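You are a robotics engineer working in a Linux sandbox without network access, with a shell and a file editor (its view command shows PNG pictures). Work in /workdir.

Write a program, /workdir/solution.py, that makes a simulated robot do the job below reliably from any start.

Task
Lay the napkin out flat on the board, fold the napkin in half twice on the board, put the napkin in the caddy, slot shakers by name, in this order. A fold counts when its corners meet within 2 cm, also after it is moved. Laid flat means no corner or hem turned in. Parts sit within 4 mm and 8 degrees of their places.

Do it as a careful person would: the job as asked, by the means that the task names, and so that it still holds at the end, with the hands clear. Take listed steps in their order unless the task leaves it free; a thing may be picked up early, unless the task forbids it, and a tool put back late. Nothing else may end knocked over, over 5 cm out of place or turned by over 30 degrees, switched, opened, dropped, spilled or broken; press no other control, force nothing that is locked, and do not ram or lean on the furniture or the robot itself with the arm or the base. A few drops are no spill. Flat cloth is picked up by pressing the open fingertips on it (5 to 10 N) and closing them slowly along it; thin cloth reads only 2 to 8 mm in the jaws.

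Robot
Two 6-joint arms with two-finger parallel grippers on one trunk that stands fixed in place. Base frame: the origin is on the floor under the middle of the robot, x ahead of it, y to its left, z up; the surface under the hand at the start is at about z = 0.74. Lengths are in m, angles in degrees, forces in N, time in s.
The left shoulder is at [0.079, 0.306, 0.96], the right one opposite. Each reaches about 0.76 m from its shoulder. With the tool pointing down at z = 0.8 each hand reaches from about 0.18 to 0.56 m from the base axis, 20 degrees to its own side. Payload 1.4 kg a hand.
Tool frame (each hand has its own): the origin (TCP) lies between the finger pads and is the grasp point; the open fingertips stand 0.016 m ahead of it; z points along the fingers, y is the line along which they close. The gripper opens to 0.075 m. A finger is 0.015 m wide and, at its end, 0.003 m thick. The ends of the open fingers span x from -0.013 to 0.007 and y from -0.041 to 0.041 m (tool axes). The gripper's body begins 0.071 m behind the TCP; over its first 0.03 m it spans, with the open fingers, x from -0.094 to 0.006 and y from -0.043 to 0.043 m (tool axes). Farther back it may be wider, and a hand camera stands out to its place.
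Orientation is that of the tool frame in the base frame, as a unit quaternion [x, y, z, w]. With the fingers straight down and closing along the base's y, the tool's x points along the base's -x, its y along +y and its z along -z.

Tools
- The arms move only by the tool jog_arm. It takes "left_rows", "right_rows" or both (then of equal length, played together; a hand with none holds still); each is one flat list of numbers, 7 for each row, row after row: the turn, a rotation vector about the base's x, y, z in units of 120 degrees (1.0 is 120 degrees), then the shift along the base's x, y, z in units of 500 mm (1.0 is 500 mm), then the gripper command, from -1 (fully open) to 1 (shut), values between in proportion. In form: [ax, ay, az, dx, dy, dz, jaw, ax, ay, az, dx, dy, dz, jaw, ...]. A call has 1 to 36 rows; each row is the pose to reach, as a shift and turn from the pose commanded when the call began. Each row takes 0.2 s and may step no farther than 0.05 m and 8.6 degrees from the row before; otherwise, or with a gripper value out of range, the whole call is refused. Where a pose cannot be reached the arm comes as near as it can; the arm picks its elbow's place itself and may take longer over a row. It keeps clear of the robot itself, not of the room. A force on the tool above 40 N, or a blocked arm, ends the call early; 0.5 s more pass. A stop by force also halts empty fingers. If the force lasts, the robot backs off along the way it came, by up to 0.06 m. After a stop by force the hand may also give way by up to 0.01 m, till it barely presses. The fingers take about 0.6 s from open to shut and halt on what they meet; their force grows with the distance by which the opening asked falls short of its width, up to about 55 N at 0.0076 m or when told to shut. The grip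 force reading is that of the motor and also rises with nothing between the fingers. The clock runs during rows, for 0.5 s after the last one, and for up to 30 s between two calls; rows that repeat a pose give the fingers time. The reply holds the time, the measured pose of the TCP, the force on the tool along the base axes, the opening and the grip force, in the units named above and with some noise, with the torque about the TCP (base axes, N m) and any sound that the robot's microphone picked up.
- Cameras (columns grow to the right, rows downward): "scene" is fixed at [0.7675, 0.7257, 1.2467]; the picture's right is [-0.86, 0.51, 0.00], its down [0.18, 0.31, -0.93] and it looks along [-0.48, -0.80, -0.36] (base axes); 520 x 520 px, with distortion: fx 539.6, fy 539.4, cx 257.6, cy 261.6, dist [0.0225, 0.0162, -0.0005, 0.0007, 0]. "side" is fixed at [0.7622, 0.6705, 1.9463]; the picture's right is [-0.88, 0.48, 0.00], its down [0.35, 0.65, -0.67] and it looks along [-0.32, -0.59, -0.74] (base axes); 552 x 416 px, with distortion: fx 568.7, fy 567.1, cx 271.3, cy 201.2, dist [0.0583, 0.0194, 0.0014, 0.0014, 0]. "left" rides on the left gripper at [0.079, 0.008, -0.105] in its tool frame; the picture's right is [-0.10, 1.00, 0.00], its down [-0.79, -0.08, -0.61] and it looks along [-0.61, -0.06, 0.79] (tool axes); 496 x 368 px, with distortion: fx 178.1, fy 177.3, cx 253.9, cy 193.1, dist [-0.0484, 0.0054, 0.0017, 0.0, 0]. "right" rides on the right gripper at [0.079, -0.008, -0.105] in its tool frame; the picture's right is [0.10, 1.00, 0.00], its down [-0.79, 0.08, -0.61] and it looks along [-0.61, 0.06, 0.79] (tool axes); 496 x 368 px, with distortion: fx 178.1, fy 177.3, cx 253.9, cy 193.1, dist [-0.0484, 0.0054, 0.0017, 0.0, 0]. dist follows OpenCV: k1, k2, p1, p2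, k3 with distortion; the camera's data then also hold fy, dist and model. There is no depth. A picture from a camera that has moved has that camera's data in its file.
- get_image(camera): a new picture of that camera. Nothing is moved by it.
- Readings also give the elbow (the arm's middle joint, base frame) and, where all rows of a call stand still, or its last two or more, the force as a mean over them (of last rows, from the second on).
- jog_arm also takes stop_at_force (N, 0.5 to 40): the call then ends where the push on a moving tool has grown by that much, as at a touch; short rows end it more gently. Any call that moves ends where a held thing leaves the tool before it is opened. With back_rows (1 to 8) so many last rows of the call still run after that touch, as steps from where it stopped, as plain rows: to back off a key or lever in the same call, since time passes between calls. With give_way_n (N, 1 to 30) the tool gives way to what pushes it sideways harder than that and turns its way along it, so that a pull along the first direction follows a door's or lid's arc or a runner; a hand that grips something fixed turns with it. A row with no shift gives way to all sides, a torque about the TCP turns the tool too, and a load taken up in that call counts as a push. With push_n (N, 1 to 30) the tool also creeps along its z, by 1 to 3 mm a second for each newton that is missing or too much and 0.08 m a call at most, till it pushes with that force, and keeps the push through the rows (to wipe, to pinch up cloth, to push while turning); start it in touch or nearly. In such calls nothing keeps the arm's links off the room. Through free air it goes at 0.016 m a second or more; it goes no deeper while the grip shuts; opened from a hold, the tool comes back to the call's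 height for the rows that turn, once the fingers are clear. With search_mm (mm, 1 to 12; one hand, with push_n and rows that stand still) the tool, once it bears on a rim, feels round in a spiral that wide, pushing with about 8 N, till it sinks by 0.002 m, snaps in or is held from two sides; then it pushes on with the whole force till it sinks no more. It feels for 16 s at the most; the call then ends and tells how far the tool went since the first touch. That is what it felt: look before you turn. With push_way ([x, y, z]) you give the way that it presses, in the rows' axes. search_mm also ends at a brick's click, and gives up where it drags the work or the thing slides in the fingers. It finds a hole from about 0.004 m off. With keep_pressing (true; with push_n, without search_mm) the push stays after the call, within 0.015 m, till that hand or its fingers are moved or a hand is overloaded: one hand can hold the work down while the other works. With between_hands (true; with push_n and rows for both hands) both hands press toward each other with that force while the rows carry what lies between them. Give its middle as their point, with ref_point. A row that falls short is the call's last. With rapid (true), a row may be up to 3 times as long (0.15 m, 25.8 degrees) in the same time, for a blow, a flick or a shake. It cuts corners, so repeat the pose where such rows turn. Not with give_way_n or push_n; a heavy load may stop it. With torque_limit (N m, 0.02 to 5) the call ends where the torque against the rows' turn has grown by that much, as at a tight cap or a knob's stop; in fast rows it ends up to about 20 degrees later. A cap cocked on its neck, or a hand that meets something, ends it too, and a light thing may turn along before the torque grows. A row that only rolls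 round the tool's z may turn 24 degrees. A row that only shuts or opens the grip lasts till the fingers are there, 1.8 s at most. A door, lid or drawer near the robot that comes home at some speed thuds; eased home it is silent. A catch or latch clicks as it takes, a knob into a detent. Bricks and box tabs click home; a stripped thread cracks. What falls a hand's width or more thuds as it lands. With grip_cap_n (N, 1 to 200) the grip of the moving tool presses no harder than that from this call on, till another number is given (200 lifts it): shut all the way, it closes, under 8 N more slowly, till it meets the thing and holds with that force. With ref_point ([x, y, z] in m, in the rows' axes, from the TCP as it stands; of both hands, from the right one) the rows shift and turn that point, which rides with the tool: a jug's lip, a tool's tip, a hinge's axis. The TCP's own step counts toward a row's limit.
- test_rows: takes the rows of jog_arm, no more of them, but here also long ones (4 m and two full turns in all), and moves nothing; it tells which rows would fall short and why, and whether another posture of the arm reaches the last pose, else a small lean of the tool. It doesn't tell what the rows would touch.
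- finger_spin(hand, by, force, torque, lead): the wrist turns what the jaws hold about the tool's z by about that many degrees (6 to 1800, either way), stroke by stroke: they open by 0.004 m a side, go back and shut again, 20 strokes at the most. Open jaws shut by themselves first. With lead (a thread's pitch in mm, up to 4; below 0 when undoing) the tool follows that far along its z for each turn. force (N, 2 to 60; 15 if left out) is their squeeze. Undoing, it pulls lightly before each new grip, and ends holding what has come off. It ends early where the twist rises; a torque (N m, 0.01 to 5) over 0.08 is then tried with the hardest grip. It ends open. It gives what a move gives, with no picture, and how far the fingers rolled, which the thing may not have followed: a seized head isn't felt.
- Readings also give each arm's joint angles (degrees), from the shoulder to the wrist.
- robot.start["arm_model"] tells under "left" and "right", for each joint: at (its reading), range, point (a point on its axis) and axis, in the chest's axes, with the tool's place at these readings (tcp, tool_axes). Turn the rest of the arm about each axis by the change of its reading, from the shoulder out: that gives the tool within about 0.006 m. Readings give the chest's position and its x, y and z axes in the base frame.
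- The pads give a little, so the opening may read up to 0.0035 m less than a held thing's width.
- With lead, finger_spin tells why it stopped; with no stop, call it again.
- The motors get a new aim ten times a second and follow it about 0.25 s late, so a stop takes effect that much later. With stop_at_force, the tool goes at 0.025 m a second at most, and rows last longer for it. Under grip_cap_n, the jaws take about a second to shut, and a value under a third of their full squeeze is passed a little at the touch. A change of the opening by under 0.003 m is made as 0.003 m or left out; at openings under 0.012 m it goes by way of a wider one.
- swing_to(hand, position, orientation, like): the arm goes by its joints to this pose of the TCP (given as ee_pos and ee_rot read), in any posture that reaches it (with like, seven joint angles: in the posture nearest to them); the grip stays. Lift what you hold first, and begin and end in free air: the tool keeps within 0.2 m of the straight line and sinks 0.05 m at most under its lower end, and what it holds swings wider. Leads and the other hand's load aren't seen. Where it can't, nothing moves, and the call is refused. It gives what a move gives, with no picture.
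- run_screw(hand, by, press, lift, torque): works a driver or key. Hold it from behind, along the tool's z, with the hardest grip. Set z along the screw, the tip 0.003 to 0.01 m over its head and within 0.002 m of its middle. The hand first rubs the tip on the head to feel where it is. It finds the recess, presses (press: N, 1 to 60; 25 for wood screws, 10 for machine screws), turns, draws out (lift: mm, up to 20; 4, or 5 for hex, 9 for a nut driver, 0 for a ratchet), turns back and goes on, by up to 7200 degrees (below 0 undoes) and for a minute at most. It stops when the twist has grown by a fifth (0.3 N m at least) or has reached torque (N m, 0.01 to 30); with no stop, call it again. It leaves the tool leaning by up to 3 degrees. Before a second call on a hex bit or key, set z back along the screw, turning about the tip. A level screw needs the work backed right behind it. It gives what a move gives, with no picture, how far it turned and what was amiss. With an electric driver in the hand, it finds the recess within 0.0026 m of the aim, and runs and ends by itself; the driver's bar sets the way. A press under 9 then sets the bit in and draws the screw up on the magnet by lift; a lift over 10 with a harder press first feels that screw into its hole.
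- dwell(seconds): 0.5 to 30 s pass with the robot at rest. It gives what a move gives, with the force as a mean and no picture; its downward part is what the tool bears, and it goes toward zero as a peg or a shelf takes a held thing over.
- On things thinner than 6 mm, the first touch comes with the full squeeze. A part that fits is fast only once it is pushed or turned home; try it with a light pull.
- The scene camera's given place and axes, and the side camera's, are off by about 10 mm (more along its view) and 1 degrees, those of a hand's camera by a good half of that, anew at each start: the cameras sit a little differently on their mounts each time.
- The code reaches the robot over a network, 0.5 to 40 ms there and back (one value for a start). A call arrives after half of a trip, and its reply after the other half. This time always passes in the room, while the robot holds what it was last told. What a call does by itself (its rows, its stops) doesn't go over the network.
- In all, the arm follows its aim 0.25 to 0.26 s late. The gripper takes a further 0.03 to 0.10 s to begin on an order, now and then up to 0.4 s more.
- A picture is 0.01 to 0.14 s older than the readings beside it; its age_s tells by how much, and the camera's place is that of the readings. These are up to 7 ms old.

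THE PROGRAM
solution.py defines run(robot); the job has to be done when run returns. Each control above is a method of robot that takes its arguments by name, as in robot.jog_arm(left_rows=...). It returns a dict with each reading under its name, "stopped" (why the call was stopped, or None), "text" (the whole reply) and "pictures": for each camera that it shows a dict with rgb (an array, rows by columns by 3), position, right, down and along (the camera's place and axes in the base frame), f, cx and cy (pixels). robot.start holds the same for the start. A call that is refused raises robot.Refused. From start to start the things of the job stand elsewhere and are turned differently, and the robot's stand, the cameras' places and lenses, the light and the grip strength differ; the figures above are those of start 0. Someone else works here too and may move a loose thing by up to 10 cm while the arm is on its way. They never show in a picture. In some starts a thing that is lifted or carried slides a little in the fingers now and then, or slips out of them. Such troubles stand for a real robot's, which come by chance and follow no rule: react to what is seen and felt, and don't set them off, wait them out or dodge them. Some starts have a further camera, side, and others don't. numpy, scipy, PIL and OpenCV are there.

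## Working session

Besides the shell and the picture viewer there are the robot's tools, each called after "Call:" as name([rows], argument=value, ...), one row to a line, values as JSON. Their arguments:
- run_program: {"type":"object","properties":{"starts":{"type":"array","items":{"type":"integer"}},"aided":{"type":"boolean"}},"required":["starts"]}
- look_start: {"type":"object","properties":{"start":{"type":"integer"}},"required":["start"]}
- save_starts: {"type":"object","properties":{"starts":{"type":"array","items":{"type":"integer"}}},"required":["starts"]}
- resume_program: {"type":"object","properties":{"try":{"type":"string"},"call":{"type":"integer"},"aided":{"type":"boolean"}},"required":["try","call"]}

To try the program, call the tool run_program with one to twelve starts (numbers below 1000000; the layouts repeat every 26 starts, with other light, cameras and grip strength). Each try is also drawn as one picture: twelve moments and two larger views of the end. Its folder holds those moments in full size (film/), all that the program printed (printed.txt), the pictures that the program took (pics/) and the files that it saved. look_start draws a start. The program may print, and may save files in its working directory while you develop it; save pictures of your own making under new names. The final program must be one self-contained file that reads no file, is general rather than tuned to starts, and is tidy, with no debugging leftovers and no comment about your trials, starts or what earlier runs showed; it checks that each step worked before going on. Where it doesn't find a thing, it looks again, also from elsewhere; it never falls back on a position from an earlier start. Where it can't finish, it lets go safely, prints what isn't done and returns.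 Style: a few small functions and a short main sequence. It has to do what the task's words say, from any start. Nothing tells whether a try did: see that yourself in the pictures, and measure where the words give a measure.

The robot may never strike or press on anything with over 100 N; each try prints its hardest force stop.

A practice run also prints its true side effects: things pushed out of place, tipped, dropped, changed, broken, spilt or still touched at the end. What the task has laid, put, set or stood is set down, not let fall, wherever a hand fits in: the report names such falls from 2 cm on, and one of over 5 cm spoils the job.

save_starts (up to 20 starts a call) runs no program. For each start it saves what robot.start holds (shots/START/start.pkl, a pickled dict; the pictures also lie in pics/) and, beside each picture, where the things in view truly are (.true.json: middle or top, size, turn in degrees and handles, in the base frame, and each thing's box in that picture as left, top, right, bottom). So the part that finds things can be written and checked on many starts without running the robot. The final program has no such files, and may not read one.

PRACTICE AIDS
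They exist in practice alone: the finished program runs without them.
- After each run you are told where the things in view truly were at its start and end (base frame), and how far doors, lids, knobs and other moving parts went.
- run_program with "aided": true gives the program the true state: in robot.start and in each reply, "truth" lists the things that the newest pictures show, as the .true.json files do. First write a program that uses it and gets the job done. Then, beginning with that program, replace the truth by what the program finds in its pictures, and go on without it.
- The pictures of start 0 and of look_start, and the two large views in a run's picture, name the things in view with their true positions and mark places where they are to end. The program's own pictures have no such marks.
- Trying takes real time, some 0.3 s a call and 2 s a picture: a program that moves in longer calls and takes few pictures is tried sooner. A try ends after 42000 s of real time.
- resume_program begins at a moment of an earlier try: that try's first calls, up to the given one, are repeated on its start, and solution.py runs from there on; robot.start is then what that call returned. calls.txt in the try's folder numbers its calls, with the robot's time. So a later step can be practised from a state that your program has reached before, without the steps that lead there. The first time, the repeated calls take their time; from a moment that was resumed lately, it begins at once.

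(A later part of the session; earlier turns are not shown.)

```bash
cd /workdir; cat exp/base.py exp/wrap.py exp/p6.py dev/debug.py
```

```text
X, Y = np.eye(3)[:2]
START = int(os.getcwd().split("start")[-1].split("_")[0]) if "start" in os.getcwd() else 0
def state(rig, tag, cams=()):
    for c in cams or ("scene",):
        im = SPY[0].get_image(camera=c)["pictures"][c]["rgb"]
        if cams: cv2.imwrite("s%03d_%s_%s.png" % (SPY[0].n, tag, c), im[..., ::-1])
    C = truth("napkin", "own_corners"); B = truth("board", "top")
    d = lambda i, j: int(round(1000 * np.linalg.norm(C[i] - C[j])))
    log("@" + tag, ((C - B) * 1000).round().astype(int).tolist(), "sides", [d(0, 1), d(1, 2), d(2, 3), d(3, 0)], "diag", [d(0, 2), d(1, 3)],
        "open", truth("napkin", "lies_open"), "top", int(1000 * (truth("napkin", "top_z") - BOARD_Z)))
    return C
def resumed(robot, run, k):
    import glob
    return restore(robot, sorted(glob.glob("/workdir/runs/%s_start%d/cp*.pkl" % (run, START)))[k], START)[0]
def variant():
    L = open("/workdir/tmp/queue.txt").read().split("\n"); open("/workdir/tmp/queue.txt", "w").write("\n".join(L[1:]))
    log("variant", L[0]); return eval("dict(" + L[0] + ")")
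def spread(C):
    return int(1000 * max(np.linalg.norm(a - b) for a in C for b in C))

def truth_now(rig):
    SPY[0].get_image(camera="scene"); return truth("napkin", "own_corners")
def pairs(rig, tag):
    """corners relative to the board, in the order far-left, near-left, near-right, far-right of the flat napkin"""
    C = truth_now(rig)[[1, 2, 3, 0]]; D = ((C - board_top(rig)[:3, 3]) * 1000).round().astype(int)
    log("#" + tag, D.tolist(), "L", (D[0] - D[1]).tolist(), "R", (D[3] - D[2]).tolist(), "spread", spread(C)); return C
AID = [True]
def note(rig, tag, views, napkin=None, point=None):
    C = None
    line = ""
    if SPY[0].truth:
        C = truth("napkin", "own_corners"); B = board_top(rig)[:3, 3]
        err = [int(1000 * np.linalg.norm((C - p)[:, :2], axis=1).min()) for p in napkin.corners] if napkin else None
        line = "z%s open %.2f err %s" % (((C - B)[:, 2] * 1000).round().astype(int), truth("napkin", "lies_open"), np.array(err))
    if napkin: log("@" + tag[:6], line, "A%.2f" % napkin.area, (napkin.sides() * 1000).astype(int), "b%s" % np.array([int(1000 * napkin.bluntness(k)) for k in range(4)]))
    pickle.dump(dict(views=[dict(v.__dict__, rgb=v.rgb.astype(np.float16), free=v.free.astype(np.uint8)) for v in views], state=rig.world.state, C=C, open=truth("napkin", "lies_open") if C is not None else 0), open("k%03d_%s.pkl" % (SPY[0].n, tag), "wb"))
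    z = BOARD_Z if point is None else point[2]
    g = Grid(board_top(rig)[:3, 3] if point is None else point, (0.44, 0.44) if point is None else (0.3, 0.3), 0.001); P = [g.picture(v, z + 0.002) for v in views]
    w = [s * (1e-6 + np.exp(-np.linalg.norm(g.xy - v.place[:2] - [0.05, 0], axis=-1) / 0.01 + 20)) for (c, s), v in zip(P, views)]
    im = np.clip(sum(c * k[..., None] for (c, s), k in zip(P, w)) / (sum(w)[..., None] + 1e-12), 0, 255).astype(np.uint8)[..., ::-1].copy()
    for c in [] if C is None else C: cv2.circle(im, tuple(int(k) for k in g.cell(c)[::-1]), 4, (0, 255, 0), 1)
    for c in napkin.corners if napkin else []: cv2.circle(im, tuple(int(k) for k in g.cell(c)[::-1]), 2, (255, 255, 0), -1)
    cv2.imwrite("s%03d_%s.png" % (SPY[0].n, tag), im[::-1, ::-1]); checkpoint(rig)
TAG = ["start"]
_nob = napkin_on_board
def napkin_on_board(rig, views):
    n = _nob(rig, views); RIG[:] = [rig]; note(rig, TAG[0], views, n); return n
_pick_up = pick_up
def pick_up(rig, pinches, *a, **k):
    ok = _pick_up(rig, pinches, *a, **k)
    log("pick", ok, [(h[0], "t%d" % round(np.degrees(np.arccos(-p.pose(rig, h)[2, 2]))), ((rig.tip(h) - p.middle - p.drift * p.bite)[:2] * 1000).round().astype(int).tolist(), rig.gap(h)) for h, p in pinches.items()])
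    return ok
def tagged(name):
    f = globals()[name]
    def g(*a, **k):
        TAG[0] = name[:11]; return f(*a, **k)
    globals()[name] = g
for name in ("draw_corners_out", "unroll_corner", "fold", "slide", "push_away", "draw_into_caddy"): tagged(name)

PAR = dict(d1=0.027, d2=0.032, slope2=0.002, spring=0.9, h=0.012,
           path=[(-0.09, 0.335), (-0.065, 0.3), (0.005, 0.255), (0.13, 0.14), (0.09, 0.13), (0.04, 0.1)],
           carry=[(-0.06, 0.12, 0.049), (-0.01, 0.01, 0.034), (0.09, -0.09, 0.014)])
def snap2(tag, cam="scene"):
    im = SPY[0].get_image(camera=cam)["pictures"][cam]
    if cam != "scene":
        return cv2.imwrite("s%03d_%s.png" % (SPY[0].n, tag), cv2.resize(im["rgb"][10:330, 94:414], (440, 440))[..., ::-1])
    v = View(im); u = v.project(truth("napkin", "own_corners").mean(0) + 0.02 * UP).astype(int)
    a = np.pad(im["rgb"], ((120, 120), (120, 120), (0, 0)))[u[1]:u[1] + 240, u[0]:u[0] + 240]
    if a.size: cv2.imwrite("s%03d_%s.png" % (SPY[0].n, tag), cv2.resize(a, (440, 440))[..., ::-1])
def probe(tag):
    rig = RIG[0]; snap2("p" + tag); C = truth("napkin", "own_corners"); B = board_top(rig)[:3, 3]
    log("#" + tag, ((C - B) * 1000).round().astype(int).tolist(), "tips", [((rig.tip(h) - B) * 1000).round().astype(int).tolist() for h in HANDS], [rig.gap(h) for h in HANDS]); return C
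def result(rig, tag):
    C = truth_now(rig); D = ((C - board_top(rig)[:3, 3]) * 1000).round().astype(int)
    order = min(([0, 1, 2, 3], [0, 3, 1, 2], [0, 2, 1, 3]), key=lambda o: np.linalg.norm(D[o[0]] - D[o[1]]) + np.linalg.norm(D[o[2]] - D[o[3]]))
    log("=" + tag, D.tolist(), "pairs", [(D[order[k]] - D[order[k + 1]]).tolist() for k in (0, 2)], "spread", spread(C), "open", truth("napkin", "lies_open"), "top", int(1000 * (truth("napkin", "top_z") - BOARD_Z)))

def shaker_truth(rig):
    SPY[0].get_image(camera="scene"); return {t["name"].split()[0]: t for t in SPY[0].truth if t["name"].endswith("shaker")}
def in_caddy(p):
    c = [t for t in SPY[0].truth + SPY[0].start.get("truth", []) if t["name"] == "caddy"][0]; o = np.array(c["top"]) + [0.036, 0, -0.006] if "top" in c else np.array(c["centre"]) - [0, 0, 0.015]
    return np.array(p) - o
def held_truth():
    S = [t for t in SPY[0].truth if t["name"].endswith("shaker")]
    t = max(S, key=lambda t: t["centre"][2]) if HELD[0] is None else ([t for t in S if t["name"].startswith(HELD[0])] or [None])[0]
    return t and (t["name"][:3], (in_caddy(t["centre"]) * 1000).round().astype(int).tolist(), t["tilt"])
HELD = [None]
def aligned(rig, hand, miss):
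    if SPY[0].truth: log("  miss", (miss * 1000).round(1), "true", held_truth(), "gap", rig.gap(hand))
def pressed(rig, hand, h):
    snap2("pressed", hand)
    if SPY[0].truth: log("  pressed %.1f" % (h * 1000), "true", held_truth(), "F", rig.reading[hand + "_contact_force"])
def taken(rig, hand, tilt, name):
    HELD[0] = name; log("taken", hand, tilt, name, hand and rig.gap(hand), hand and hand in rig.loads and (rig.loads[hand][8:].mean(0) * 1000).round(1)); checkpoint(rig)
_look = Rig.look
def look(self, hand, rough=False):
    v = _look(self, hand, rough)
    if TAG[0] == "shakers":
        pickle.dump(dict(view=dict(v.__dict__, rgb=v.rgb.astype(np.float16), free=v.free.astype(np.uint8)), state=self.world.state, hand=hand, truth=SPY[0].truth, load=self.loads.get(hand)), open("v%03d.pkl" % SPY[0].n, "wb"))
    return v
Rig.look = look
_cbp = cap_by_parallax
def cap_by_parallax(views, near):
    r = _cbp(views, near); log("  cap", None if r is None else ((r - near) * 1000).round(1), None if r is None else round(r[2], 3)); return r
def stage(rig, name, f, *a):
    try: return f(rig, *a)
    except Unfinished as e: log("UNFINISHED", name, e)
def first_pinch(rig, hand, corner, hem, V):
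    side = side_of(hand); kind, d, inset = V.get(hand[0], ("diag", 0.027, 0))
    if kind == "diag": return hem_pinch(corner, hem[:3, :3] @ direction(180 - 45 * side + inset * side), d, 45 * side, 0)
    if kind == "ridge":
        m = corner + inset * (hem[:3, :3] @ direction(-45 * side)); a = hem[:3, :3] @ direction(45 * side)
        return Pinch(m - d / 2 * a, m + d / 2 * a, -45 * side)
def fold1(rig, napkin, V):
    TAG[0] = "fold1"
    corners = {"left": napkin.corners[1], "right": napkin.corners[2]}
    hem = hem_frame(corners); width = NAPKIN_SIDE
    pinches = {hand: first_pinch(rig, hand, corner, hem, V) for hand, corner in corners.items()}
    if pick_up(rig, pinches):
        grips = {}; probe("lifted"); snap2("lifted", "right")
        for hand, pinch in pinches.items():
            held = pinch.middle + pinch.drift * pinch.bite
            inset = (held - corners[hand]) @ hem[:3, :3] * [1, 1, 0]
            R = hem[:3, :3].T @ rig.tool(hand)[:3, :3]
            grips[hand] = pose(inset - R @ TIP, R)
        place = hem_place(rig, width, 0.32) + 0.01 * AHEAD
        paths = {hand: [shifted(rig.tool(hand), [0.04, 0, 0.15])] + [shifted(T, place + [x, side_of(hand) * width / 2, z - (apply(T, TIP)[0] - 0.019) * (z > 0.2)])
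                 for x, z in [(-0.09, 0.335), (-0.065, 0.3), (0.005, 0.255), (0.13, 0.14), (0.11, 0.125)]] for hand, T in grips.items()}
        rig.go(paths, 0.1)
        for steps in ([(0.07, 0.105), (0.035, 0.07)], [(0.015, 0.035), (0, V.get("h1", 0.014))]):
            below = lower_corners(rig); hem = hem_frame(below)
            log("below", [((below[h] - board_top(rig)[:3, 3])[:2] * 1000).round() for h in HANDS], "place", ((place - board_top(rig)[:3, 3]) * 1000).round()); 
            paths = {hand: [pose(below[hand], hem[:3, :3]) @ shifted(T, [x, 0, z]) for x, z in steps] for hand, T in grips.items()}
            rig.go(paths, 0.06)
        rig.settle({hand: path[-1] for hand, path in paths.items()}); probe("placed"); snap2("placed", "right")
    let_go(rig, pinches)
def fold2(rig, strip, V):
    TAG[0] = "fold2"; d, h = V.get("d", 0.03), V.get("h", 0.014); C = strip.corners
    start = strip.outline[np.linalg.norm(strip.outline - (C[2] + V.get("f", 0.5) * (C[3] - C[2])), axis=1).argmin()]
    out = np.cross(unit(C[3] - C[2]), UP); along = unit(C[0] - C[1]); onward = np.cross(UP, along)
    reach = np.linalg.norm(start - C[2]) - 0.006; end = C[1] + reach * along
    hand = min(HANDS, key=lambda hand: max(rig.distance(hand, start), rig.distance(hand, end)))
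    pinch = hem_pinch(start, out, d, 0, V.get("slope", 0.003))
    if pick_up(rig, {hand: pinch}):
        snap2("held", hand); probe("held")
        a, h0, h1 = at_height(pinch.first, BOARD_Z), pinch.heading, heading_of(along)
        def P(t):
            b = end - (d + 0.012) * onward; mid, L = (a + b) / 2, (b - a) / 2
            return leaned(tool_pose(mid - L * np.cos(t) + (h + V.get("k", 0.65) * np.linalg.norm(L) * np.sin(t)) * UP, h0 + (h1 - h0) * t / np.pi), along * np.radians(V.get("end", 0)) * t / np.pi)
        rig.go({hand: [P(t) for t in np.radians([20, 45, 70, 90, 105])]}, 0.1)
        seen = napkin_on_board(rig, [rig.look(hand)]).farthest(direction(135)); log("moved", ((seen - C[1]) * 1000).round()); end = seen + reach * along
        rig.go({hand: [P(t) for t in np.radians([120, 140, 165, 180])]}, 0.1); rig.settle({hand: rig.eased(hand, P(np.pi))}, 0.002)
        probe("down"); snap2("down", hand)
        if V.get("sweep"):
            rig.jog({hand: [(np.r_[onward * (o / 2 + s), 0, 0, 0], o) for o, s in [(0.015, 0), (0.03, 0), (0.045, 0), (0.055, 0.005)] + [(0.055, x) for x in np.linspace(0.015, d + 0.022, 6)]]})
        else: rig.grip({hand: 0.075}, rows=3)
        snap2("open", hand); probe("open")
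    else: rig.grip({hand: 0.075}, rows=4)
    rig.rise([hand], CLEAR_Z, 0.1)
def pat(rig, point, way, V):
    hand = rig.nearer(point); rig.openings[hand] = 0.0
    rig.travel({hand: tool_pose(point - 0.04 * way + 0.03 * UP, 0)}); T = {hand: tool_pose(point - 0.035 * way + 0.012 * UP, 0)}; rig.go(T, 0.08); rig.settle(T)
    T = {hand: tool_pose(point + 0.011 * UP, 0)}; rig.go(T, 0.05); rig.settle(T); probe("swept")
    rig.grip({hand: 0.0}, rows=7, **pressing(4)); snap2("pat", hand); probe("pat")
    rig.rise([hand], BOARD_Z + 0.05, 0.08)
VARIANTS = [dict(r=("diag", 0.018, 0), d=0.035),
            dict(r=("diag", 0.022, 0), d=0.03),
            dict(r=("diag", 0.014, 0), d=0.025),
            dict(r=("ridge", 0.045, 0.012), d=0.035, sweep=1),
            dict(r=("ridge", 0.05, 0.025), d=0.03, sweep=1),
            dict(r=("ridge", 0.04, 0.04), d=0.025, sweep=1),
            dict(r=("diag", 0.018, 0), d=0.035, end=-30),
            dict(r=("diag", 0.022, 25), d=0.03, end=-30),
            dict(r=("diag", 0.022, -25), d=0.03, f=0.35),
            dict(r=("ridge", 0.06, 0.02), d=0.03, f=0.65),
            dict(r=("diag", 0.014, 0), d=0.045, sweep=1),
            dict(r=("diag", 0.033, 0), d=0.03, h=0.03)]
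def experiment(robot):
    V = VARIANTS[(START // 26 - 1) % len(VARIANTS)]; log("V", V); CAP[0] = 250
    rig = Rig(robot); survey(rig); RIG[:] = [rig]
    n = lay_flat(rig); log("FLAT"); CAP[0] = 330
    n = push_away(rig, n); fold1(rig, n, V); TAG[0] = "strip"; n = see_napkin(rig); result(rig, "strip")
    fold2(rig, n, V); TAG[0] = "square"; n = see_napkin(rig); result(rig, "square")
    pat(rig, n.corners[1] + [0.014, -0.008, 0], LEFT, V); result(rig, "pat1")
    pat(rig, n.side_middle(0) + [0.02, -0.008, 0], LEFT, V); TAG[0] = "patted"; n = see_napkin(rig); result(rig, "pat2")


# ---- development only
import pickle, os, time, sys, traceback
np.set_printoptions(suppress=True, linewidth=200, precision=3)
class Spy:
    def __init__(s, robot):
        s.r, s.start, s.Refused, s.n = robot, robot.start, robot.Refused, 0
        s.truth = robot.start.get("truth"); s.calls = []; s.t = 0; s.boards = [t for t in s.truth or [] if t["name"] == "board"]
    def __getattr__(s, name):
        def call(**kw):
            if s.t > CAP[0]: raise TimeoutError("cap")
            r = getattr(s.r, name)(**kw); s.n += 1; s.t = r.get("t", s.t)
            if r.get("truth"): s.truth = r["truth"]
            s.boards = s.boards or [t for t in s.truth or [] if t["name"] == "board"]
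            if r.get("stopped"): log("STOPPED", r["stopped"])
            for k in r:
                if "out of reach" in k or "short" in k: log(k, r[k])
            s.calls.append((name, kw, {k: v for k, v in r.items() if k != "pictures"}))
            return r
        return call
SPY = [None]; CAP = [1500]
def log(*a):
    with open("log.txt", "a") as f: print("[%d %.0fs]" % (SPY[0].n, SPY[0].t), *a, file=f)
def truth(name, key="centre"):
    v = np.array([t[key] for t in SPY[0].truth if t["name"] == name and key in t][0])
    if RIG and key in ("centre", "top", "own_corners", "corners"):
        b = [t for t in SPY[0].boards if "yaw" in t][0]
        v = apply(RIG[0].world.frame("board") @ np.linalg.inv(pose([*b.get("top", b.get("centre"))[:2], TABLE_Z], turn(np.radians(b["yaw"] + 90) * UP))), v)
    return v
RIG = []; LIGHT = [None]
def snap(tag, cams=("scene",)):
    for c in cams:
        if c in ("side",) and c not in SIDE: continue
        im = SPY[0].get_image(camera=c)["pictures"][c]["rgb"]
        cv2.imwrite("s%03d_%s_%s.png" % (SPY[0].n, tag, c), im[..., ::-1])
    t = [t for t in SPY[0].truth or [] if t["name"] == "napkin"]
    if t: log("snap", tag, t[0]["own_corners"], {k: v for k, v in t[0].items() if k not in ("own_corners", "corners", "name")})
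SIDE = ["side"]
def keep(tag, obj):
    pickle.dump(obj.__dict__ if isinstance(obj, View) else obj, open("k%03d_%s.pkl" % (SPY[0].n, tag), "wb"))
def checkpoint(rig, **extra):
    pickle.dump(({k: v for k, v in rig.__dict__.items() if k not in ("robot", "world")}, rig.world.state, rig.world.covariance, dict(extra, start=LIGHT[0], boards=SPY[0].boards)), open("cp%03d.pkl" % SPY[0].n, "wb"))
    log("checkpoint")
def restore(robot, path, start):
    class R0: pass
    d, state, covariance, extra = pickle.load(open(path, "rb"))
    r0 = R0(); r0.start = extra.get("start") or pickle.load(open("/workdir/shots/%d/start.pkl" % start, "rb")); LIGHT[0] = dict(r0.start, pictures={})
    rig = Rig(r0); rig.world.state, rig.world.covariance = state, covariance
    if extra.get("boards"): SPY[0].boards = extra["boards"]
    rig.__dict__.update(d); rig.robot = robot
    RIG[:] = [rig]
    if 'left_ee_pos' in robot.start: rig.reading = robot.start
    return rig, extra
def run(robot):
    SPY[0] = Spy(robot); LIGHT[0] = dict(robot.start, pictures={})
    try: experiment(SPY[0])
    except Exception: log(traceback.format_exc())
    finally: pickle.dump(SPY[0].calls, open("calls.pkl", "wb"))
```

```bash
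cd /workdir; cat parts/40_rig.py parts/60_cloth.py
```

```text
# ---------------------------------------------------------------- moving and looking

def between(A, B, share):
    step = rotvec_of(B[:3, :3] @ A[:3, :3].T)
    return nudged(A, share * np.r_[B[:3, 3] - A[:3, 3], step])


def other(hand):
    return HANDS[hand == "left"]


def side_of(hand):
    return 1 if hand == "left" else -1


class Rig:
    """The robot, commanded and read in true poses."""

    def __init__(self, robot):
        self.robot, self.reading = robot, robot.start
        self.world = World(robot.start)
        self.openings = {hand: robot.start[hand + "_finger_gap"] for hand in HANDS}
        self.loads = {}                             # points round what a hand holds, in its tool axes
        self.whites = {name: white_of(View(picture)) for name, picture in robot.start["pictures"].items()}

    def joints(self, hand):
        return np.radians(self.reading[hand + "_joint angles"])[Arm.JOINTS]

    def read_pose(self, hand):
        return pose(self.reading[hand + "_ee_pos"], Rotation.from_quat(self.reading[hand + "_ee_rot"]).as_matrix())

    def tool(self, hand):
        return self.world.correction(hand, self.joints(hand)) @ self.read_pose(hand)

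    def tip(self, hand):
        return apply(self.tool(hand), TIP)

    def gap(self, hand):
        return self.reading[hand + "_finger_gap"]

    def bearing(self, hand, point):
        return heading_of(np.subtract(point[:2], self.world.arms[hand].base[:2]))

    def distance(self, hand, point):
        return np.linalg.norm(np.subtract(point[:2], self.world.arms[hand].base[:2]))

    def as_read(self, hand, target):
        """The reading that belongs to a true pose."""
        return np.linalg.inv(self.world.correction(hand, self.world.arms[hand].solve(target)[0])) @ target

    def reaches(self, hand, target):
        return self.world.arms[hand].solve(self.as_read(hand, target), 0.06)[1] < 0.001

    def eased(self, hand, target):
        """The pose, leaned about the fingertips by as little as brings it within reach and clear of the arm's base."""
        tip = apply(target, TIP)
        outward = direction(self.bearing(hand, tip))
        axis, crowding = np.cross(outward, UP), min((0.21 - self.distance(hand, tip)) / 0.05, 1)
        if crowding > 0 and tip[2] < 0.92:
            return leaned(target, -axis * max(np.radians(24) * crowding + np.arcsin(target[:3, 2] @ outward), 0))
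        poses = (leaned(target, axis * lean) for lean in np.radians(np.arange(0, 85, 3)))
        return next((T for T in poses if self.reaches(hand, T)), target)

    def allows(self, hand, target):
        """Whether the hand can take this pose without leaning."""
        return self.reaches(hand, target) and np.allclose(self.eased(hand, target), target)

    def jog(self, steps, **options):
        """Plays rows of (shift and turn, opening) for each hand; returns why they ended early, if they did."""
        rows = {}
        for hand, hand_steps in steps.items():
            rows[hand + "_rows"] = [float(value) for twist, opening in hand_steps for value in
                                    (*np.degrees(twist[3:]) / 120, *twist[:3] / 0.5, 1 - 2 * min(opening / FULL_OPENING, 1))]
            self.openings[hand] = hand_steps[-1][1]
        self.reading = self.robot.jog_arm(**rows, **options)
        return self.reading["stopped"]

    def go(self, paths, speed=0.2, **options):
        """Moves the hands together through their poses; returns why the move was stopped, if it was."""
        paths = {hand: [self.read_pose(hand)] + [self.as_read(hand, self.eased(hand, T))
                                                 for T in np.reshape(path, (-1, 4, 4))] for hand, path in paths.items()}
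        poses = {hand: [] for hand in paths}
        for k in range(1, len(next(iter(paths.values())))):
            legs = {hand: path[k - 1:k + 1] for hand, path in paths.items()}
            count = max(max(np.linalg.norm((B - A)[:3, 3]) / (0.2 * speed),
                            np.linalg.norm(rotvec_of(B[:3, :3] @ A[:3, :3].T)) / 0.135) for A, B in legs.values())
            for hand, (A, B) in legs.items():
                poses[hand] += [between(A, B, share) for share in np.linspace(0, 1, int(count) + 2)[1:]]
        origins = {hand: path[0] for hand, path in paths.items()}
        while next(iter(poses.values())):
            steps = {}
            for hand, A in origins.items():
                part, poses[hand] = poses[hand][:36], poses[hand][36:]
                steps[hand] = [(np.r_[(T - A)[:3, 3], rotvec_of(T[:3, :3] @ A[:3, :3].T)], self.openings[hand])
                               for T in part]
                origins[hand] = part[-1]
            if self.jog(steps, **options):
                return self.reading["stopped"]
            if "out of reach" in self.reading["text"] and any(
                    np.linalg.norm((self.read_pose(hand) - T)[:3, 3]) > 0.02 for hand, T in origins.items()):
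                return "out of reach"
        return None

    def have_room(self, targets):
        """Whether the arms, from where they are, get to these poses without meeting the robot or each other."""
        rows = {}
        for hand, T in targets.items():
            A, B = self.read_pose(hand), self.as_read(hand, T)
            rows[hand + "_rows"] = [*np.degrees(rotvec_of(B[:3, :3] @ A[:3, :3].T)) / 120, *(B - A)[:3, 3] / 0.5, 0.0]
        return "would meet" not in self.robot.test_rows(**rows)["text"]

    def settle(self, targets, tolerance=0.0015, tries=3):
        """Takes out what the joints' friction leaves of a move."""
        for _ in range(tries):
            off = {hand: T for hand, T in targets.items() if np.linalg.norm((self.tool(hand) - T)[:3, 3]) > tolerance}
            if not off or self.go(off):
                break

    def grip(self, openings, rows=1, wait=0, **options):
        """Changes the openings evenly over so many rows, with the hands at rest."""
        steps = {hand: [(np.zeros(6), value) for value in
                        np.r_[[self.openings[hand]] * wait, np.linspace(self.openings[hand], opening, rows + 1)[1:]]]
                 for hand, opening in openings.items()}
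        return self.jog(steps, **options)

    def rise(self, hands, height, speed=0.15):
        """Lifts the fingertips of these hands straight up to this height."""
        low = {hand: height - self.tip(hand)[2] for hand in hands if self.tip(hand)[2] < height - 0.005}
        return low and self.go({hand: shifted(self.tool(hand), step * UP) for hand, step in low.items()}, speed)

    def rest_pose(self, hand):
        heading = 45 * side_of(hand)
        return tool_pose(at_height(self.world.arms[hand].base + 0.3 * direction(heading), 0.97), heading)

    def travel(self, targets, height=CLEAR_Z):
        """Takes hands to their poses above all that stands on the table; a hand without one makes way."""
        self.rise(HANDS, height)
        paths = {}
        for hand in HANDS:
            T = targets.get(hand, self.rest_pose(hand))
            above = self.eased(hand, shifted(T, max(height - apply(T, TIP)[2], 0) * UP))
            paths[hand] = [self.halfway(hand, above), above, T]
        return self.go(paths)

    def halfway(self, hand, target):
        """The pose halfway to the target, with the wrist turned the way that its joints allow."""
        arm = self.world.arms[hand]
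        R = arm.chain((self.joints(hand) + arm.solve(target)[0]) / 2)[0][:3, :3]
        return pose((self.tip(hand) + apply(target, TIP)) / 2 - R @ TIP, R)

    def nearer(self, point):
        return min(HANDS, key=lambda hand: self.distance(hand, point))

    def view_of(self, name, picture):
        view = View(picture)
        view.rgb /= self.whites[name]
        return view

    def picture(self, hand, margin):
        """A picture from a hand's camera, posed as far as the arm's errors are known."""
        view = self.view_of(hand, self.robot.get_image(camera=hand)["pictures"][hand])
        view.given_pose, view.tool_in_camera = view.pose, np.linalg.inv(view.pose) @ self.read_pose(hand)
        view.pose = view.pose @ self.world.mount(hand)
        view.hide_gripper(self.read_pose(hand), self.gap(hand), margin)
        if hand in self.loads:
            view.hide(apply(self.read_pose(hand), self.loads[hand]), 8)
        view.pose = self.world.correction(hand, self.joints(hand)) @ view.pose
        return view

    def look(self, hand, rough=False):
        """A picture from a hand's camera, with its true pose."""
        view = self.picture(hand, 10 if rough else 3)
        view.edge_counts = self.world.register(hand, view, self.joints(hand), rough)
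        view.tool = view.pose @ np.linalg.inv(self.world.mount(hand)) @ view.tool_in_camera
        return view

    def viewing_pose(self, hand, point, height, heading):
        """A pose from which the hand's camera sees the point well clear of the fingers."""
        for tilt in range(0, 50, 5):
            for z in (height, height - 0.03):
                T = tool_pose(at_height(point, z), heading, tilt, held=np.zeros(3))
                ray, camera = T[:3, :3] @ unit([-0.25, 0, 0.97]), apply(T, CAMERA_PLACE)
                T = shifted(T, point - camera - ray * (point[2] - camera[2]) / ray[2])
                T = shifted(T, max(PLATFORM_EDGE[0] + 0.02 - apply(T, CAMERA_PLACE)[0], 0) * AHEAD)
                if self.reaches(hand, T):
                    return T
        return T

    def look_at(self, hand, point, height, heading, rough=False):
        self.travel({hand: self.viewing_pose(hand, point, height, heading)})
        return self.look(hand, rough)


def board_top(rig):
    return shifted(rig.world.frame("board"), BOARD_SIZE[2] * UP)


def compartment(rig):
    return rig.world.frame("caddy") @ pose(COMPARTMENT_MIDDLE)


def place_roughly(rig, views):
    """Finds the board under the napkin and the caddy beside it; returns whether both were found."""
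    napkin = find_checks(views)
    board = None if napkin is None else find_rectangle(views, is_board, BOARD_SIZE, napkin, 0.15)
    caddy = None if board is None else find_rectangle(views, is_caddy, CADDY_SIZE, board, 0.55)
    if caddy is not None:
        rig.world.reset("board", board)
        rig.world.reset("caddy", caddy)
    return caddy is not None


def survey(rig):
    """Finds board and caddy, and calibrates both arms on them."""
    views = [rig.view_of(name, picture) for name, picture in rig.robot.start["pictures"].items()]
    for aim in ((0.42, 0.2), (0.42, -0.2), (0.42, 0.45), (0.42, -0.5), None):
        if place_roughly(rig, views):
            break
        if aim is None:
            raise Unfinished("board and caddy are not to be seen")
        hand = rig.nearer(aim)
        rig.travel({hand: rig.viewing_pose(hand, at_height(aim, BOARD_Z), 1.0, 0)})
        views.append(rig.picture(hand, 10))
    first = rig.nearer(board_top(rig)[:3, 3])
    for hand in (first, other(first)):
        middle = board_top(rig)[:3, 3]
        bearing = rig.bearing(hand, middle)
        rig.travel({hand: rig.viewing_pose(hand, middle, 1.0, 0.7 * bearing)})
        if hand == first:
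            place_roughly(rig, [rig.picture(hand, 10)] + views[:1])
        seen = [rig.look(hand, rough=True), rig.look_at(hand, middle, 0.93, bearing / 2 - 35, rough=True)]
        rig.world.register_fingers(hand, seen[0], np.max([view.rgb.max(2) for view in seen], axis=0))
        rig.look_at(hand, middle, 0.95, bearing / 2 + 35)


# ---------------------------------------------------------------- handling the napkin

def pressing(newtons):
    return {"push_n": newtons, "push_way": [0, 0, -1]}


class Pinch:
    """Two places for the open fingertips; `share` is how much of the way between them the first finger goes."""

    def __init__(self, first, second, facing, share=0.5):
        self.first, self.least_tilt = first, 0
        self.middle, self.across = (first + second) / 2, unit((second - first) * [1, 1, 0])
        self.bite, self.slope = np.linalg.norm(second - first), np.arcsin(unit(second - first)[2])
        self.heading = facing + wrap(heading_of(self.across) + 90 - facing, 180)
        self.drift = (share - 0.5) * self.across

    def pose(self, rig, hand):
        """The most upright pose for this pinch that the arm reaches."""
        poses = [leaned(tool_pose(self.middle, self.heading, tilt), self.slope * np.cross(self.across, UP))
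                 for tilt in range(self.least_tilt, 48, 3)]
        return next((T for T in poses if rig.reaches(hand, T) and rig.reaches(hand, shifted(T, 0.04 * UP))), poses[-1])

    def rows(self, openings):
        """Rows in which the jaws go through these openings while the fingers keep to their shares."""
        return [(np.r_[self.drift * (openings[0] - opening), 0, 0, 0], opening) for opening in openings[1:]]


def hem_pinch(hem, outward, depth, facing, slope=0.004):
    """One finger holds the cloth down; the other, on the bare board, pushes all layers of the hem up to it."""
    return Pinch(hem - depth * outward + slope * UP, hem + 0.012 * outward, facing, share=0)


def pick_up(rig, pinches):
    """Presses the fingertips on the cloth and closes them; returns whether every hand holds some."""
    board = board_top(rig)
    poses = {hand: pinch.pose(rig, hand) for hand, pinch in pinches.items()}
    rig.openings.update({hand: pinch.bite for hand, pinch in pinches.items()})
    if rig.travel({hand: shifted(T, 0.05 * UP) for hand, T in poses.items()}):
        return False
    views = [rig.look(hand) for hand in pinches]
    above = {hand: shifted(board_top(rig) @ np.linalg.inv(board) @ T, 0.013 * UP) for hand, T in poses.items()}
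    if rig.go(above, 0.1):
        return False
    rig.settle(above)
    rig.grip({hand: pinch.bite for hand, pinch in pinches.items()}, rows=7, **pressing(7))
    steps = np.r_[np.linspace(1, 0, int(max(pinch.bite for pinch in pinches.values()) / 0.0042) + 1), 0, 0, 0]
    if rig.jog({hand: pinch.rows(pinch.bite * steps) for hand, pinch in pinches.items()}, **pressing(7)):
        rig.grip(dict.fromkeys(pinches, 0.0), rows=3)
    rig.rise(pinches, BOARD_Z + 0.024, 0.05)
    return holds_cloth(rig, pinches)


def holds_cloth(rig, hands):
    return all(0.0006 < rig.gap(hand) < 0.01 for hand in hands)


def let_go(rig, pinches):
    """Brings what the hands still hold down to the board, opens the jaws the way they closed and lifts them away."""
    high = [hand for hand in pinches if holds_cloth(rig, [hand]) and rig.tip(hand)[2] > BOARD_Z + 0.02]
    if high:
        rig.go({hand: tool_pose(onto_board(rig, rig.tip(hand), 0.03) + 0.012 * UP, pinches[hand].heading) for hand in high}, 0.1)
    shut = {hand: pinch for hand, pinch in pinches.items() if rig.openings[hand] == 0}
    if shut:
        rig.jog({hand: pinch.rows(np.r_[0, np.linspace(0.013, pinch.bite, 5), pinch.bite]) for hand, pinch in shut.items()})
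    rig.rise(pinches, CLEAR_Z, 0.1)


def onto_board(rig, point, margin):
    """The nearest point of the board's top that keeps this margin to its edges."""
    board, play = board_top(rig), BOARD_SIZE[:2] / 2 - margin
    return apply(board, [*np.clip(apply(np.linalg.inv(board), at_height(point, BOARD_Z))[:2], -play, play), 0])


def all_on_board(rig, points, margin):
    return all(np.linalg.norm(onto_board(rig, point, margin) - point) < 1e-4 for point in points)


def place_on_board(rig, size, wished):
    """The frame of the place nearest to `wished` where a cloth of this size lies well on the board."""
    return pose(onto_board(rig, wished, np.divide(size, 2) + 0.016), board_top(rig)[:3, :3])


def stroke(rig, start, end):
    """Presses the shut fingertips on the cloth and slides it over the board."""
    hand = min(HANDS, key=lambda hand: max(rig.distance(hand, start), rig.distance(hand, end)))
    far = max(start, end, key=lambda point: rig.distance(hand, point))
    heading = 0 if rig.distance(hand, far) < 0.58 else rig.bearing(hand, far) - 90 * side_of(hand)
    above = {hand: shifted(rig.eased(hand, tool_pose(far + 0.015 * UP, heading)), start - far)}
    rig.openings[hand] = 0.0
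    if not rig.travel(above):
        rig.settle(above, 0.002)
        rig.grip({hand: 0.0}, rows=8, **pressing(5))
        for share in (1, 0.7):
            if rig.go({hand: shifted(rig.tool(hand), share * (end - rig.tip(hand)) * [1, 1, 0])}, 0.06, **pressing(3)):
                break
    rig.rise([hand], BOARD_Z + 0.03, 0.08)


def draw_corners_out(rig, napkin):
    """Draws each corner that needs it to its place on the board, the farthest first; returns the napkin as it then lies."""
    waiting = np.ones(4)
    for _ in range(4):
        place = place_on_board(rig, NAPKIN_SIDE + 0.01, (0.42, 0))
        local = apply(np.linalg.inv(place), napkin.corners) * CORNER_SIGNS
        missing = waiting * np.linalg.norm(np.maximum(NAPKIN_SIDE / 2 - local[:, :2], 0), axis=1)
        k = missing.argmax()
        if missing[k] < 0.009:
            break
        start = onto_board(rig, napkin.corners[k] + 0.016 * napkin.inward(k), 0.008)
        stroke(rig, start, apply(place, CORNER_SIGNS[k] * (NAPKIN_SIDE / 2 - 0.01)))
        napkin, waiting[k] = see_napkin(rig), 0
    return napkin


def unroll_corner(rig, napkin, k):
    """Slides the cloth inward from beside a corner, so that what is tucked under there rolls out."""
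    hems = [unit(napkin.corners[(k + step) % 4] - napkin.corners[k]) for step in (1, -1)]
    way = unit((napkin.shortfalls()[[k, k - 1]] + 0.015) @ hems)
    start = napkin.corners[k] + 0.035 * (hems[0] + hems[1]) + 0.02 * way
    stroke(rig, start, start + 0.09 * way)


def lay_flat(rig):
    """Spreads the napkin by its corners till it lies flat; returns it as it lies."""
    napkin, unrolled = see_napkin(rig), np.zeros(4)
    for attempt in range(10):
        napkin = draw_corners_out(rig, napkin)
        if napkin.is_flat() and all_on_board(rig, napkin.corners, 0.006):
            return napkin
        if napkin.area > 0.8 or attempt > 1:
            k = np.argmax(napkin.flaws() - 0.02 * unrolled)
            unroll_corner(rig, napkin, k)
            napkin, unrolled[k] = see_napkin(rig), unrolled[k] + 1
    raise Unfinished("the napkin does not lie flat")


# ---------------------------------------------------------------- folding

HEM_X = 0.255                                      # a hem nearer to the robot than this is hard to pinch


def push_away(rig, napkin):
    """Slides the flat napkin till both hands have room at its near hem; returns it as it lies."""
    for _ in range(3):
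        short = HEM_X - napkin.corners[1:3, 0].min()
        if short < 0.01:
            break
        start = onto_board(rig, napkin.side_middle(3) - 0.07 * AHEAD, short + 0.03)
        stroke(rig, start, start + (short + 0.01) * AHEAD)
        napkin = see_napkin(rig)
    return napkin


def slide(rig, start, end, angle=0):
    """Presses the open fingertips on folded cloth and moves it as a whole, turning it by this angle."""
    hand = min(HANDS, key=lambda hand: max(rig.distance(hand, start), rig.distance(hand, end)))
    heading = rig.bearing(hand, start) / 2 - angle / 2
    above = {hand: rig.eased(hand, tool_pose(start + 0.015 * UP, heading))}
    rig.openings[hand] = FULL_OPENING
    if not rig.travel(above):
        rig.settle(above, 0.002)
        rig.grip({hand: FULL_OPENING}, rows=8, **pressing(6))
        path = [tool_pose(rig.tip(hand) + share * (end - start), heading + share * angle) for share in np.linspace(0, 1, 26)[1:]]
        rig.go({hand: path}, 0.06, **pressing(5))
    rig.rise([hand], BOARD_Z + 0.035, 0.08)


def hem_place(rig, width, least_x):
    """The middle of a near hem that lies on the board and as straight ahead of the robot as may be."""
    return place_on_board(rig, (0.04, width + 0.01), (least_x, 0))[:3, 3]


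def turn_strip(rig, strip):
    """Turns the once folded napkin clockwise till one end faces the robot; returns it as it lies."""
    for _ in range(5):
        goal = hem_place(rig, NAPKIN_SIDE / 2, HEM_X + 0.025) + NAPKIN_SIDE / 2 * AHEAD
        angle, hem = wrap(60 - strip.axis, 180) - 60, strip.corners[1:3]
        if abs(angle) < 10 and abs(strip.middle - goal)[1] < 0.03 and hem[:, 0].min() > HEM_X and all_on_board(rig, hem, 0.012):
            break
        slide(rig, strip.middle, goal, np.clip(1.4 * angle, -120, 120))
        strip = see_napkin(rig)
    return strip


def hem_frame(corners):
    """The frame of a near hem, from its left and right corner."""
    left, right = corners["left"], corners["right"]
    return pose((left + right) / 2, turn(np.radians(heading_of(left - right) - 90) * UP))


def corner_pinch(rig, hand, corner, hem, narrow):
    """A pinch of a near corner. Hands that work close together pinch square to the hem and lean apart."""
    side = side_of(hand)
    if narrow or rig.distance(hand, corner) > 0.49:
        facing = -90 * side if narrow else rig.bearing(hand, corner)
        pinch = hem_pinch(corner - 0.012 * side * hem[:3, 1], -hem[:3, 0], PAR["d2"], facing, PAR["slope2"] * narrow)
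    else:
        pinch = hem_pinch(corner, hem[:3, :3] @ direction(180 - 45 * side), PAR["d1"], 45 * side, 0)
    pinch.least_tilt = 24 * narrow
    return pinch


def lower_corners(rig):
    """The near corners of the half that lies on the board, each seen by the hand above it."""
    seen = {hand: napkin_on_board(rig, [rig.look(hand)]) for hand in HANDS}
    return all(seen.values()) and {hand: napkin.farthest(direction(135 * side_of(hand))) for hand, napkin in seen.items()}


def drape(rig, grips, width):
    """Lets the cloth hang from the hands, lays its lower half on the board and brings the held hem half way back."""
    place = hem_place(rig, width, 0.35 if width < 0.2 else 0.32)
    paths = {hand: [shifted(rig.tool(hand), [0.04, 0, 0.15])] + [shifted(T, place + [x, 0, z]) for x, z in PAR["path"]]
             for hand, T in grips.items()}
    return not rig.go(paths, 0.1) and holds_cloth(rig, HANDS)


def lay_on_lower_corners(rig, grips, corners):
    """Lowers the held corners onto the ones that lie on the board, in steps, looking at those before each."""
    width = np.linalg.norm(corners["left"] - corners["right"])
    for step in ([0.008, 0, 0.05], [0, 0, PAR["h"]], [0, 0, PAR["h"]]):
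        below = lower_corners(rig); probe("step")
        if not below:
            return
        hem = hem_frame(below)
        if width < 0.2:
            below["right"] = below["left"] - width * hem[:3, 1]
        targets = {hand: pose(below[hand] + step, hem[:3, :3]) @ shifted(T, -corners[hand]) for hand, T in grips.items()}
        rig.go(targets, 0.06)
    rig.settle(targets); probe("placed")


def fold(rig, napkin, width):
    """Lifts the cloth by its near corners, drapes it and lays these corners on the other two."""
    corners = {"left": napkin.corners[1], "right": napkin.corners[2]}
    hem = hem_frame(corners)
    pinches = {hand: corner_pinch(rig, hand, corner, hem, width < 0.2) for hand, corner in corners.items()}
    if pick_up(rig, pinches):
        grips = {}
        for hand, pinch in pinches.items():
            corners[hand] = side_of(hand) * width / 2 * LEFT
            inset = (pinch.first - napkin.corners[1 + (hand == "right")]) @ hem[:3, :3] * [1, 1, 0]
            R = hem[:3, :3].T @ rig.tool(hand)[:3, :3]
            grips[hand] = pose(corners[hand] + PAR["spring"] * inset - R @ TIP, R)
        if drape(rig, grips, width):
            lay_on_lower_corners(rig, grips, corners)
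    let_go(rig, pinches)


def draw_into_caddy(rig, napkin):
    """Draws the folded napkin by its closed corner over the rim of the caddy, low, so that it keeps its folds."""
    corner = napkin.farthest(direction(-45))
    path = apply(compartment(rig), PAR["carry"])
    hand = min(HANDS, key=lambda hand: max(rig.distance(hand, corner), rig.distance(hand, path[-1])))
    pinch = hem_pinch(corner, unit(corner - napkin.middle), 0.035, 45)
    if pick_up(rig, {hand: pinch}):
        rig.go({hand: [tool_pose(at_height(rig.tip(hand), 0.79), pinch.heading)] +
                [tool_pose(point, heading) for point, heading in zip(path, (20, 35, 45))]}, 0.08)
        probe("carried")
    rig.grip({hand: 0.04}, rows=4)
    rig.rise([hand], CLEAR_Z, 0.1)
```

```bash
cd /workdir; cat parts/10_geometry.py parts/50_napkin_sight.py
```

```text
"""Lay a napkin flat, fold it twice, put it in the caddy and slot the shakers by name."""
import cv2
import numpy as np
from scipy import ndimage
from scipy.optimize import linear_sum_assignment
from scipy.spatial.transform import Rotation

HANDS = ("left", "right")
AHEAD, LEFT, UP = np.eye(3)
TABLE_Z = 0.74
BOARD_SIZE = np.array([0.38, 0.40, 0.022])
CADDY_SIZE = np.array([0.33, 0.26, 0.03])
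COMPARTMENT_MIDDLE = np.array([-0.036, 0.0, 0.006])
NAPKIN_SIDE = 0.318
CORNER_SIGNS = np.array([[1, 1, 0], [-1, 1, 0], [-1, -1, 0], [1, -1, 0]])      # anticlockwise from the far left
BOARD_Z = TABLE_Z + BOARD_SIZE[2]
CLEAR_Z = 0.88                                     # fingertips at this height pass over everything
PLATFORM_EDGE = np.array([0.165, 0.0, 0.875])      # the upper front edge of the robot's own platform
FULL_OPENING = 0.075
TIP = np.array([0.0, 0.0, 0.016])                  # between the fingertips, in tool axes
FINGER_POINT = np.array([0.004, 0.039, 0.016])     # the point of an open finger that its camera sees
CAMERA_PLACE = np.array([0.079, 0.0, -0.105])


class Unfinished(Exception):
    """A step could not be done."""


# ---------------------------------------------------------------- geometry

def unit(v):
    v = np.asarray(v, float)
    return v / (np.linalg.norm(v, axis=-1, keepdims=True) + 1e-12)


def at_height(xy, z):
    return np.array([xy[0], xy[1], z])


def turn(rotvec):
    return cv2.Rodrigues(np.asarray(rotvec, float))[0]


def rotvec_of(R):
    return Rotation.from_matrix(R).as_rotvec()


def direction(degrees):
    return np.array([np.cos(np.radians(degrees)), np.sin(np.radians(degrees)), 0.0])


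def heading_of(v):
    return np.degrees(np.arctan2(v[1], v[0]))


def wrap(degrees, period=360):
    return (degrees + period / 2) % period - period / 2


def pose(position, R=None):
    T = np.eye(4)
    T[:3, 3] = position
    if R is not None:
        T[:3, :3] = R
    return T


def apply(T, points):
    return np.asarray(points, float) @ T[:3, :3].T + T[:3, 3]


def shifted(T, step):
    return pose(T[:3, 3] + step, T[:3, :3])


def nudged(T, twist):
    return pose(T[:3, 3] + twist[:3], turn(twist[3:]) @ T[:3, :3])


def leaned(T, rotvec):
    """The tool turned about its fingertips."""
    R = turn(rotvec) @ T[:3, :3]
    return pose(apply(T, TIP) - R @ TIP, R)


def tool_pose(point, heading, tilt=0.0, held=TIP):
    """The tool with its point `held` at `point`, its fingers leaning by `tilt` toward `heading`."""
    R = turn(np.radians(heading) * UP) @ turn([0, -np.radians(tilt), 0]) @ np.diag([-1.0, 1.0, -1.0])
    return pose(point - R @ held, R)


class Arm:
    """The kinematics of one arm, with the errors by which it differs from its readings."""

    JOINTS = [0, 1, 3, 4, 5, 6]
    # Spread of: joint offsets, sag of three joints, shift and lean of the base, shift and turn of the camera.
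    ERROR_SPREAD = np.r_[np.radians([1, 1, 1, 2, 2, 2.5]), [0.02, 0.02, 0.05], [0.006] * 3, [0.008, 0.015],
                         [0.006, 0.006, 0.015], [0.012] * 3]

    def __init__(self, model, chest):
        self.home = np.radians(model["at"])[self.JOINTS]
        self.limits = np.radians(model["range"])[self.JOINTS]
        self.limits[2, 0] = np.radians(33)          # a straighter elbow makes the arm unsteady
        self.points = np.array(model["point"])[self.JOINTS] + chest
        self.axes = unit(np.array(model["axis"])[self.JOINTS])
        self.tool = pose(np.add(model["tcp"], chest), Rotation.from_matrix(np.transpose(model["tool_axes"])).as_matrix())
        self.base = self.points[0]

    def chain(self, q):
        T, points, axes = np.eye(4), [], []
        for point, axis, angle in zip(self.points, self.axes, q - self.home):
            points.append(apply(T, point))
            axes.append(T[:3, :3] @ axis)
            R = turn(axis * angle)
            T = T @ pose(point - R @ point, R)
        return T @ self.tool, np.array(points), np.array(axes)

    def correction(self, q, errors):
        """The transform from the tool's pose as read to its true pose."""
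        read, points, axes = self.chain(q)
        lever = ((points[5] + 0.05 * read[:3, 2] - points[1:4]) * np.cross(axes[1:4], UP)).sum(1)
        true = self.chain(q + errors[:6] + np.r_[0, errors[6:9] * lever, 0, 0])[0]
        R = turn([errors[12], errors[13], 0])
        return pose(self.base - R @ self.base + errors[9:12], R) @ true @ np.linalg.inv(read)

    def solve(self, target, margin=0.03):
        """Joint angles for a pose, and by how far (m) they miss it."""
        offset = target[:3, 3] - self.base
        q = np.array([np.arctan2(offset[1], offset[0]) * self.axes[0, 2], 0.4, 1.4, 1.0, 1.57, 0.0])
        for _ in range(30):
            T, points, axes = self.chain(q)
            error = np.r_[target[:3, 3] - T[:3, 3], 0.2 * rotvec_of(target[:3, :3] @ T[:3, :3].T)]
            jacobian = np.vstack([np.cross(axes, T[:3, 3] - points).T, 0.2 * axes.T])
            step = np.linalg.solve(jacobian.T @ jacobian + 2e-4 * np.eye(6), jacobian.T @ error)
            moved = np.clip(q + step * min(1, 0.6 / (np.abs(step).max() + 1e-9)), *(self.limits + [margin, -margin]).T)
            if np.abs(moved - q).max() < 1e-3:
                break
            q = moved
        return q, np.linalg.norm(error)


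# ---------------------------------------------------------------- seeing the napkin

def disc(radius):
    return cv2.getStructuringElement(cv2.MORPH_ELLIPSE, (2 * radius + 1,) * 2)


def reshape_mask(mask, operation, radius):
    return cv2.morphologyEx(mask.astype(np.uint8), operation, disc(radius)) > 0


def cloth_on_board(rgb, on_board):
    """The share of cloth at each cell of a picture, by how much of the wood's yellow is missing."""
    checks = reshape_mask(is_check(rgb), cv2.MORPH_OPEN, 2)
    near = reshape_mask(checks, cv2.MORPH_DILATE, 20)
    yellow = (rgb[..., 1] - rgb[..., 2]) / (rgb[..., 0] + 4)
    if not checks.any() or not (on_board & ~near).any():
        return np.zeros(checks.shape)
    wood, cloth = np.median(yellow[on_board & ~near]), np.median(yellow[checks])
    share = np.clip((wood - yellow) / (wood - cloth), 0, 1)
    return np.where(on_board, share * near, reshape_mask(checks, cv2.MORPH_CLOSE, 14))


class Napkin:
    """The outline of the napkin, in steps of a millimetre, and its four corners, anticlockwise from the far left."""

    def __init__(self, mask, grid, z):
        contours = cv2.findContours(mask.astype(np.uint8), cv2.RETR_EXTERNAL, cv2.CHAIN_APPROX_NONE)[0]
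        contour = max(contours, key=cv2.contourArea)
        self.area = cv2.contourArea(contour) * grid.step ** 2 / NAPKIN_SIDE ** 2
        points = ndimage.gaussian_filter1d(grid.place(contour[:, 0, ::-1]), 2, axis=0, mode="wrap")
        run = np.r_[0, np.cumsum(np.linalg.norm(np.diff(points, axis=0), axis=1))]
        marks = np.arange(0, run[-1], 0.001)
        self.outline = np.c_[np.interp(marks, run, points[:, 0]), np.interp(marks, run, points[:, 1]), np.full(len(marks), z)]
        self.middle = at_height(grid.place(np.argwhere(mask).mean(0)), z)
        self.yaw = wrap(-cv2.minAreaRect(contour)[2], 90)
        self.axis = heading_of(np.linalg.eigh(np.cov(np.argwhere(mask).T))[1][:, 1])
        self.marks = [np.argmax(self.outline @ direction(self.yaw + angle)) for angle in (45, 135, -135, -45)]
        self.corners = self.outline[self.marks]

    def farthest(self, way):
        return self.outline[np.argmax(self.outline @ way)]

    def stretch(self, start, stop):
        return self.outline[np.arange(start, stop) % len(self.outline)]

    def inward(self, k):
        """The way from a corner into the cloth."""
        return unit(self.stretch(self.marks[k] - 50, self.marks[k] + 50).mean(0) - self.corners[k])

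    def side_middle(self, k):
        middle = (self.corners[k] + self.corners[(k + 1) % 4]) / 2
        return self.outline[np.linalg.norm(self.outline - middle, axis=1).argmin()]

    def sides(self):
        """The lengths of the left, near, right and far side."""
        return np.linalg.norm(np.roll(self.corners, -1, 0) - self.corners, axis=1)

    def bluntness(self, k):
        """By how much a corner falls short of the point where its two hems would meet."""
        lines = [cv2.fitLine(self.stretch(self.marks[k] + a, self.marks[k] + b)[:, :2].astype(np.float32),
                             cv2.DIST_L2, 0, 0.01, 0.01).ravel() for a, b in ((-70, -25), (25, 70))]
        steps = np.linalg.lstsq(np.c_[lines[0][:2], -lines[1][:2]], lines[1][2:] - lines[0][2:], rcond=None)[0]
        return (self.corners[k, :2] - lines[0][2:] - steps[0] * lines[0][:2]) @ self.inward(k)[:2]

    def shortfalls(self):
        return np.maximum(NAPKIN_SIDE - self.sides(), 0)

    def flaws(self):
        """How much cloth seems to be missing at each corner."""
        return self.shortfalls() + np.roll(self.shortfalls(), 1) + [2 * abs(self.bluntness(k)) for k in range(4)]

    def is_flat(self):
        return self.area > 0.93 and self.shortfalls().max() < 0.016 and max(map(self.bluntness, range(4))) < 0.01


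def napkin_on_board(rig, views):
    board = board_top(rig)
    grid = Grid(board[:3, 3], BOARD_SIZE + 0.2, 0.001)
    on_board = (np.abs((grid.xy - board[:2, 3]) @ board[:2, :2]) < BOARD_SIZE[:2] / 2 - 0.005).all(-1)
    total, weights = np.zeros(grid.shape), np.full(grid.shape, 1e-9)
    for view in views:
        rgb, seen = grid.picture(view, BOARD_Z + 0.002)
        weight = seen / (((grid.xy - view.place[:2]) ** 2).sum(-1) + (view.place[2] - BOARD_Z) ** 2) ** 2
        total += weight * cloth_on_board(rgb * seen[..., None], on_board & seen)
        weights += weight
    mask = reshape_mask(total / weights > 0.55, cv2.MORPH_OPEN, 3)
    return Napkin(mask, grid, BOARD_Z) if mask.sum() > 8000 else None


def see_napkin(rig):
    """Looks at the near and the far half of the board, with the other hand too if that shows no napkin."""
    rig.world.loosen()
    board = board_top(rig)
    hand = rig.nearer(board[:3, 3])
    for hand in (hand, other(hand)):
        rig.openings[hand] = 0.0
        napkin = napkin_on_board(rig, [rig.look_at(hand, apply(board, x * AHEAD), 0.96, 0) for x in (-0.085, 0.09)])
        if napkin:
            return napkin
    raise Unfinished("the napkin is not to be seen on the board")
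```

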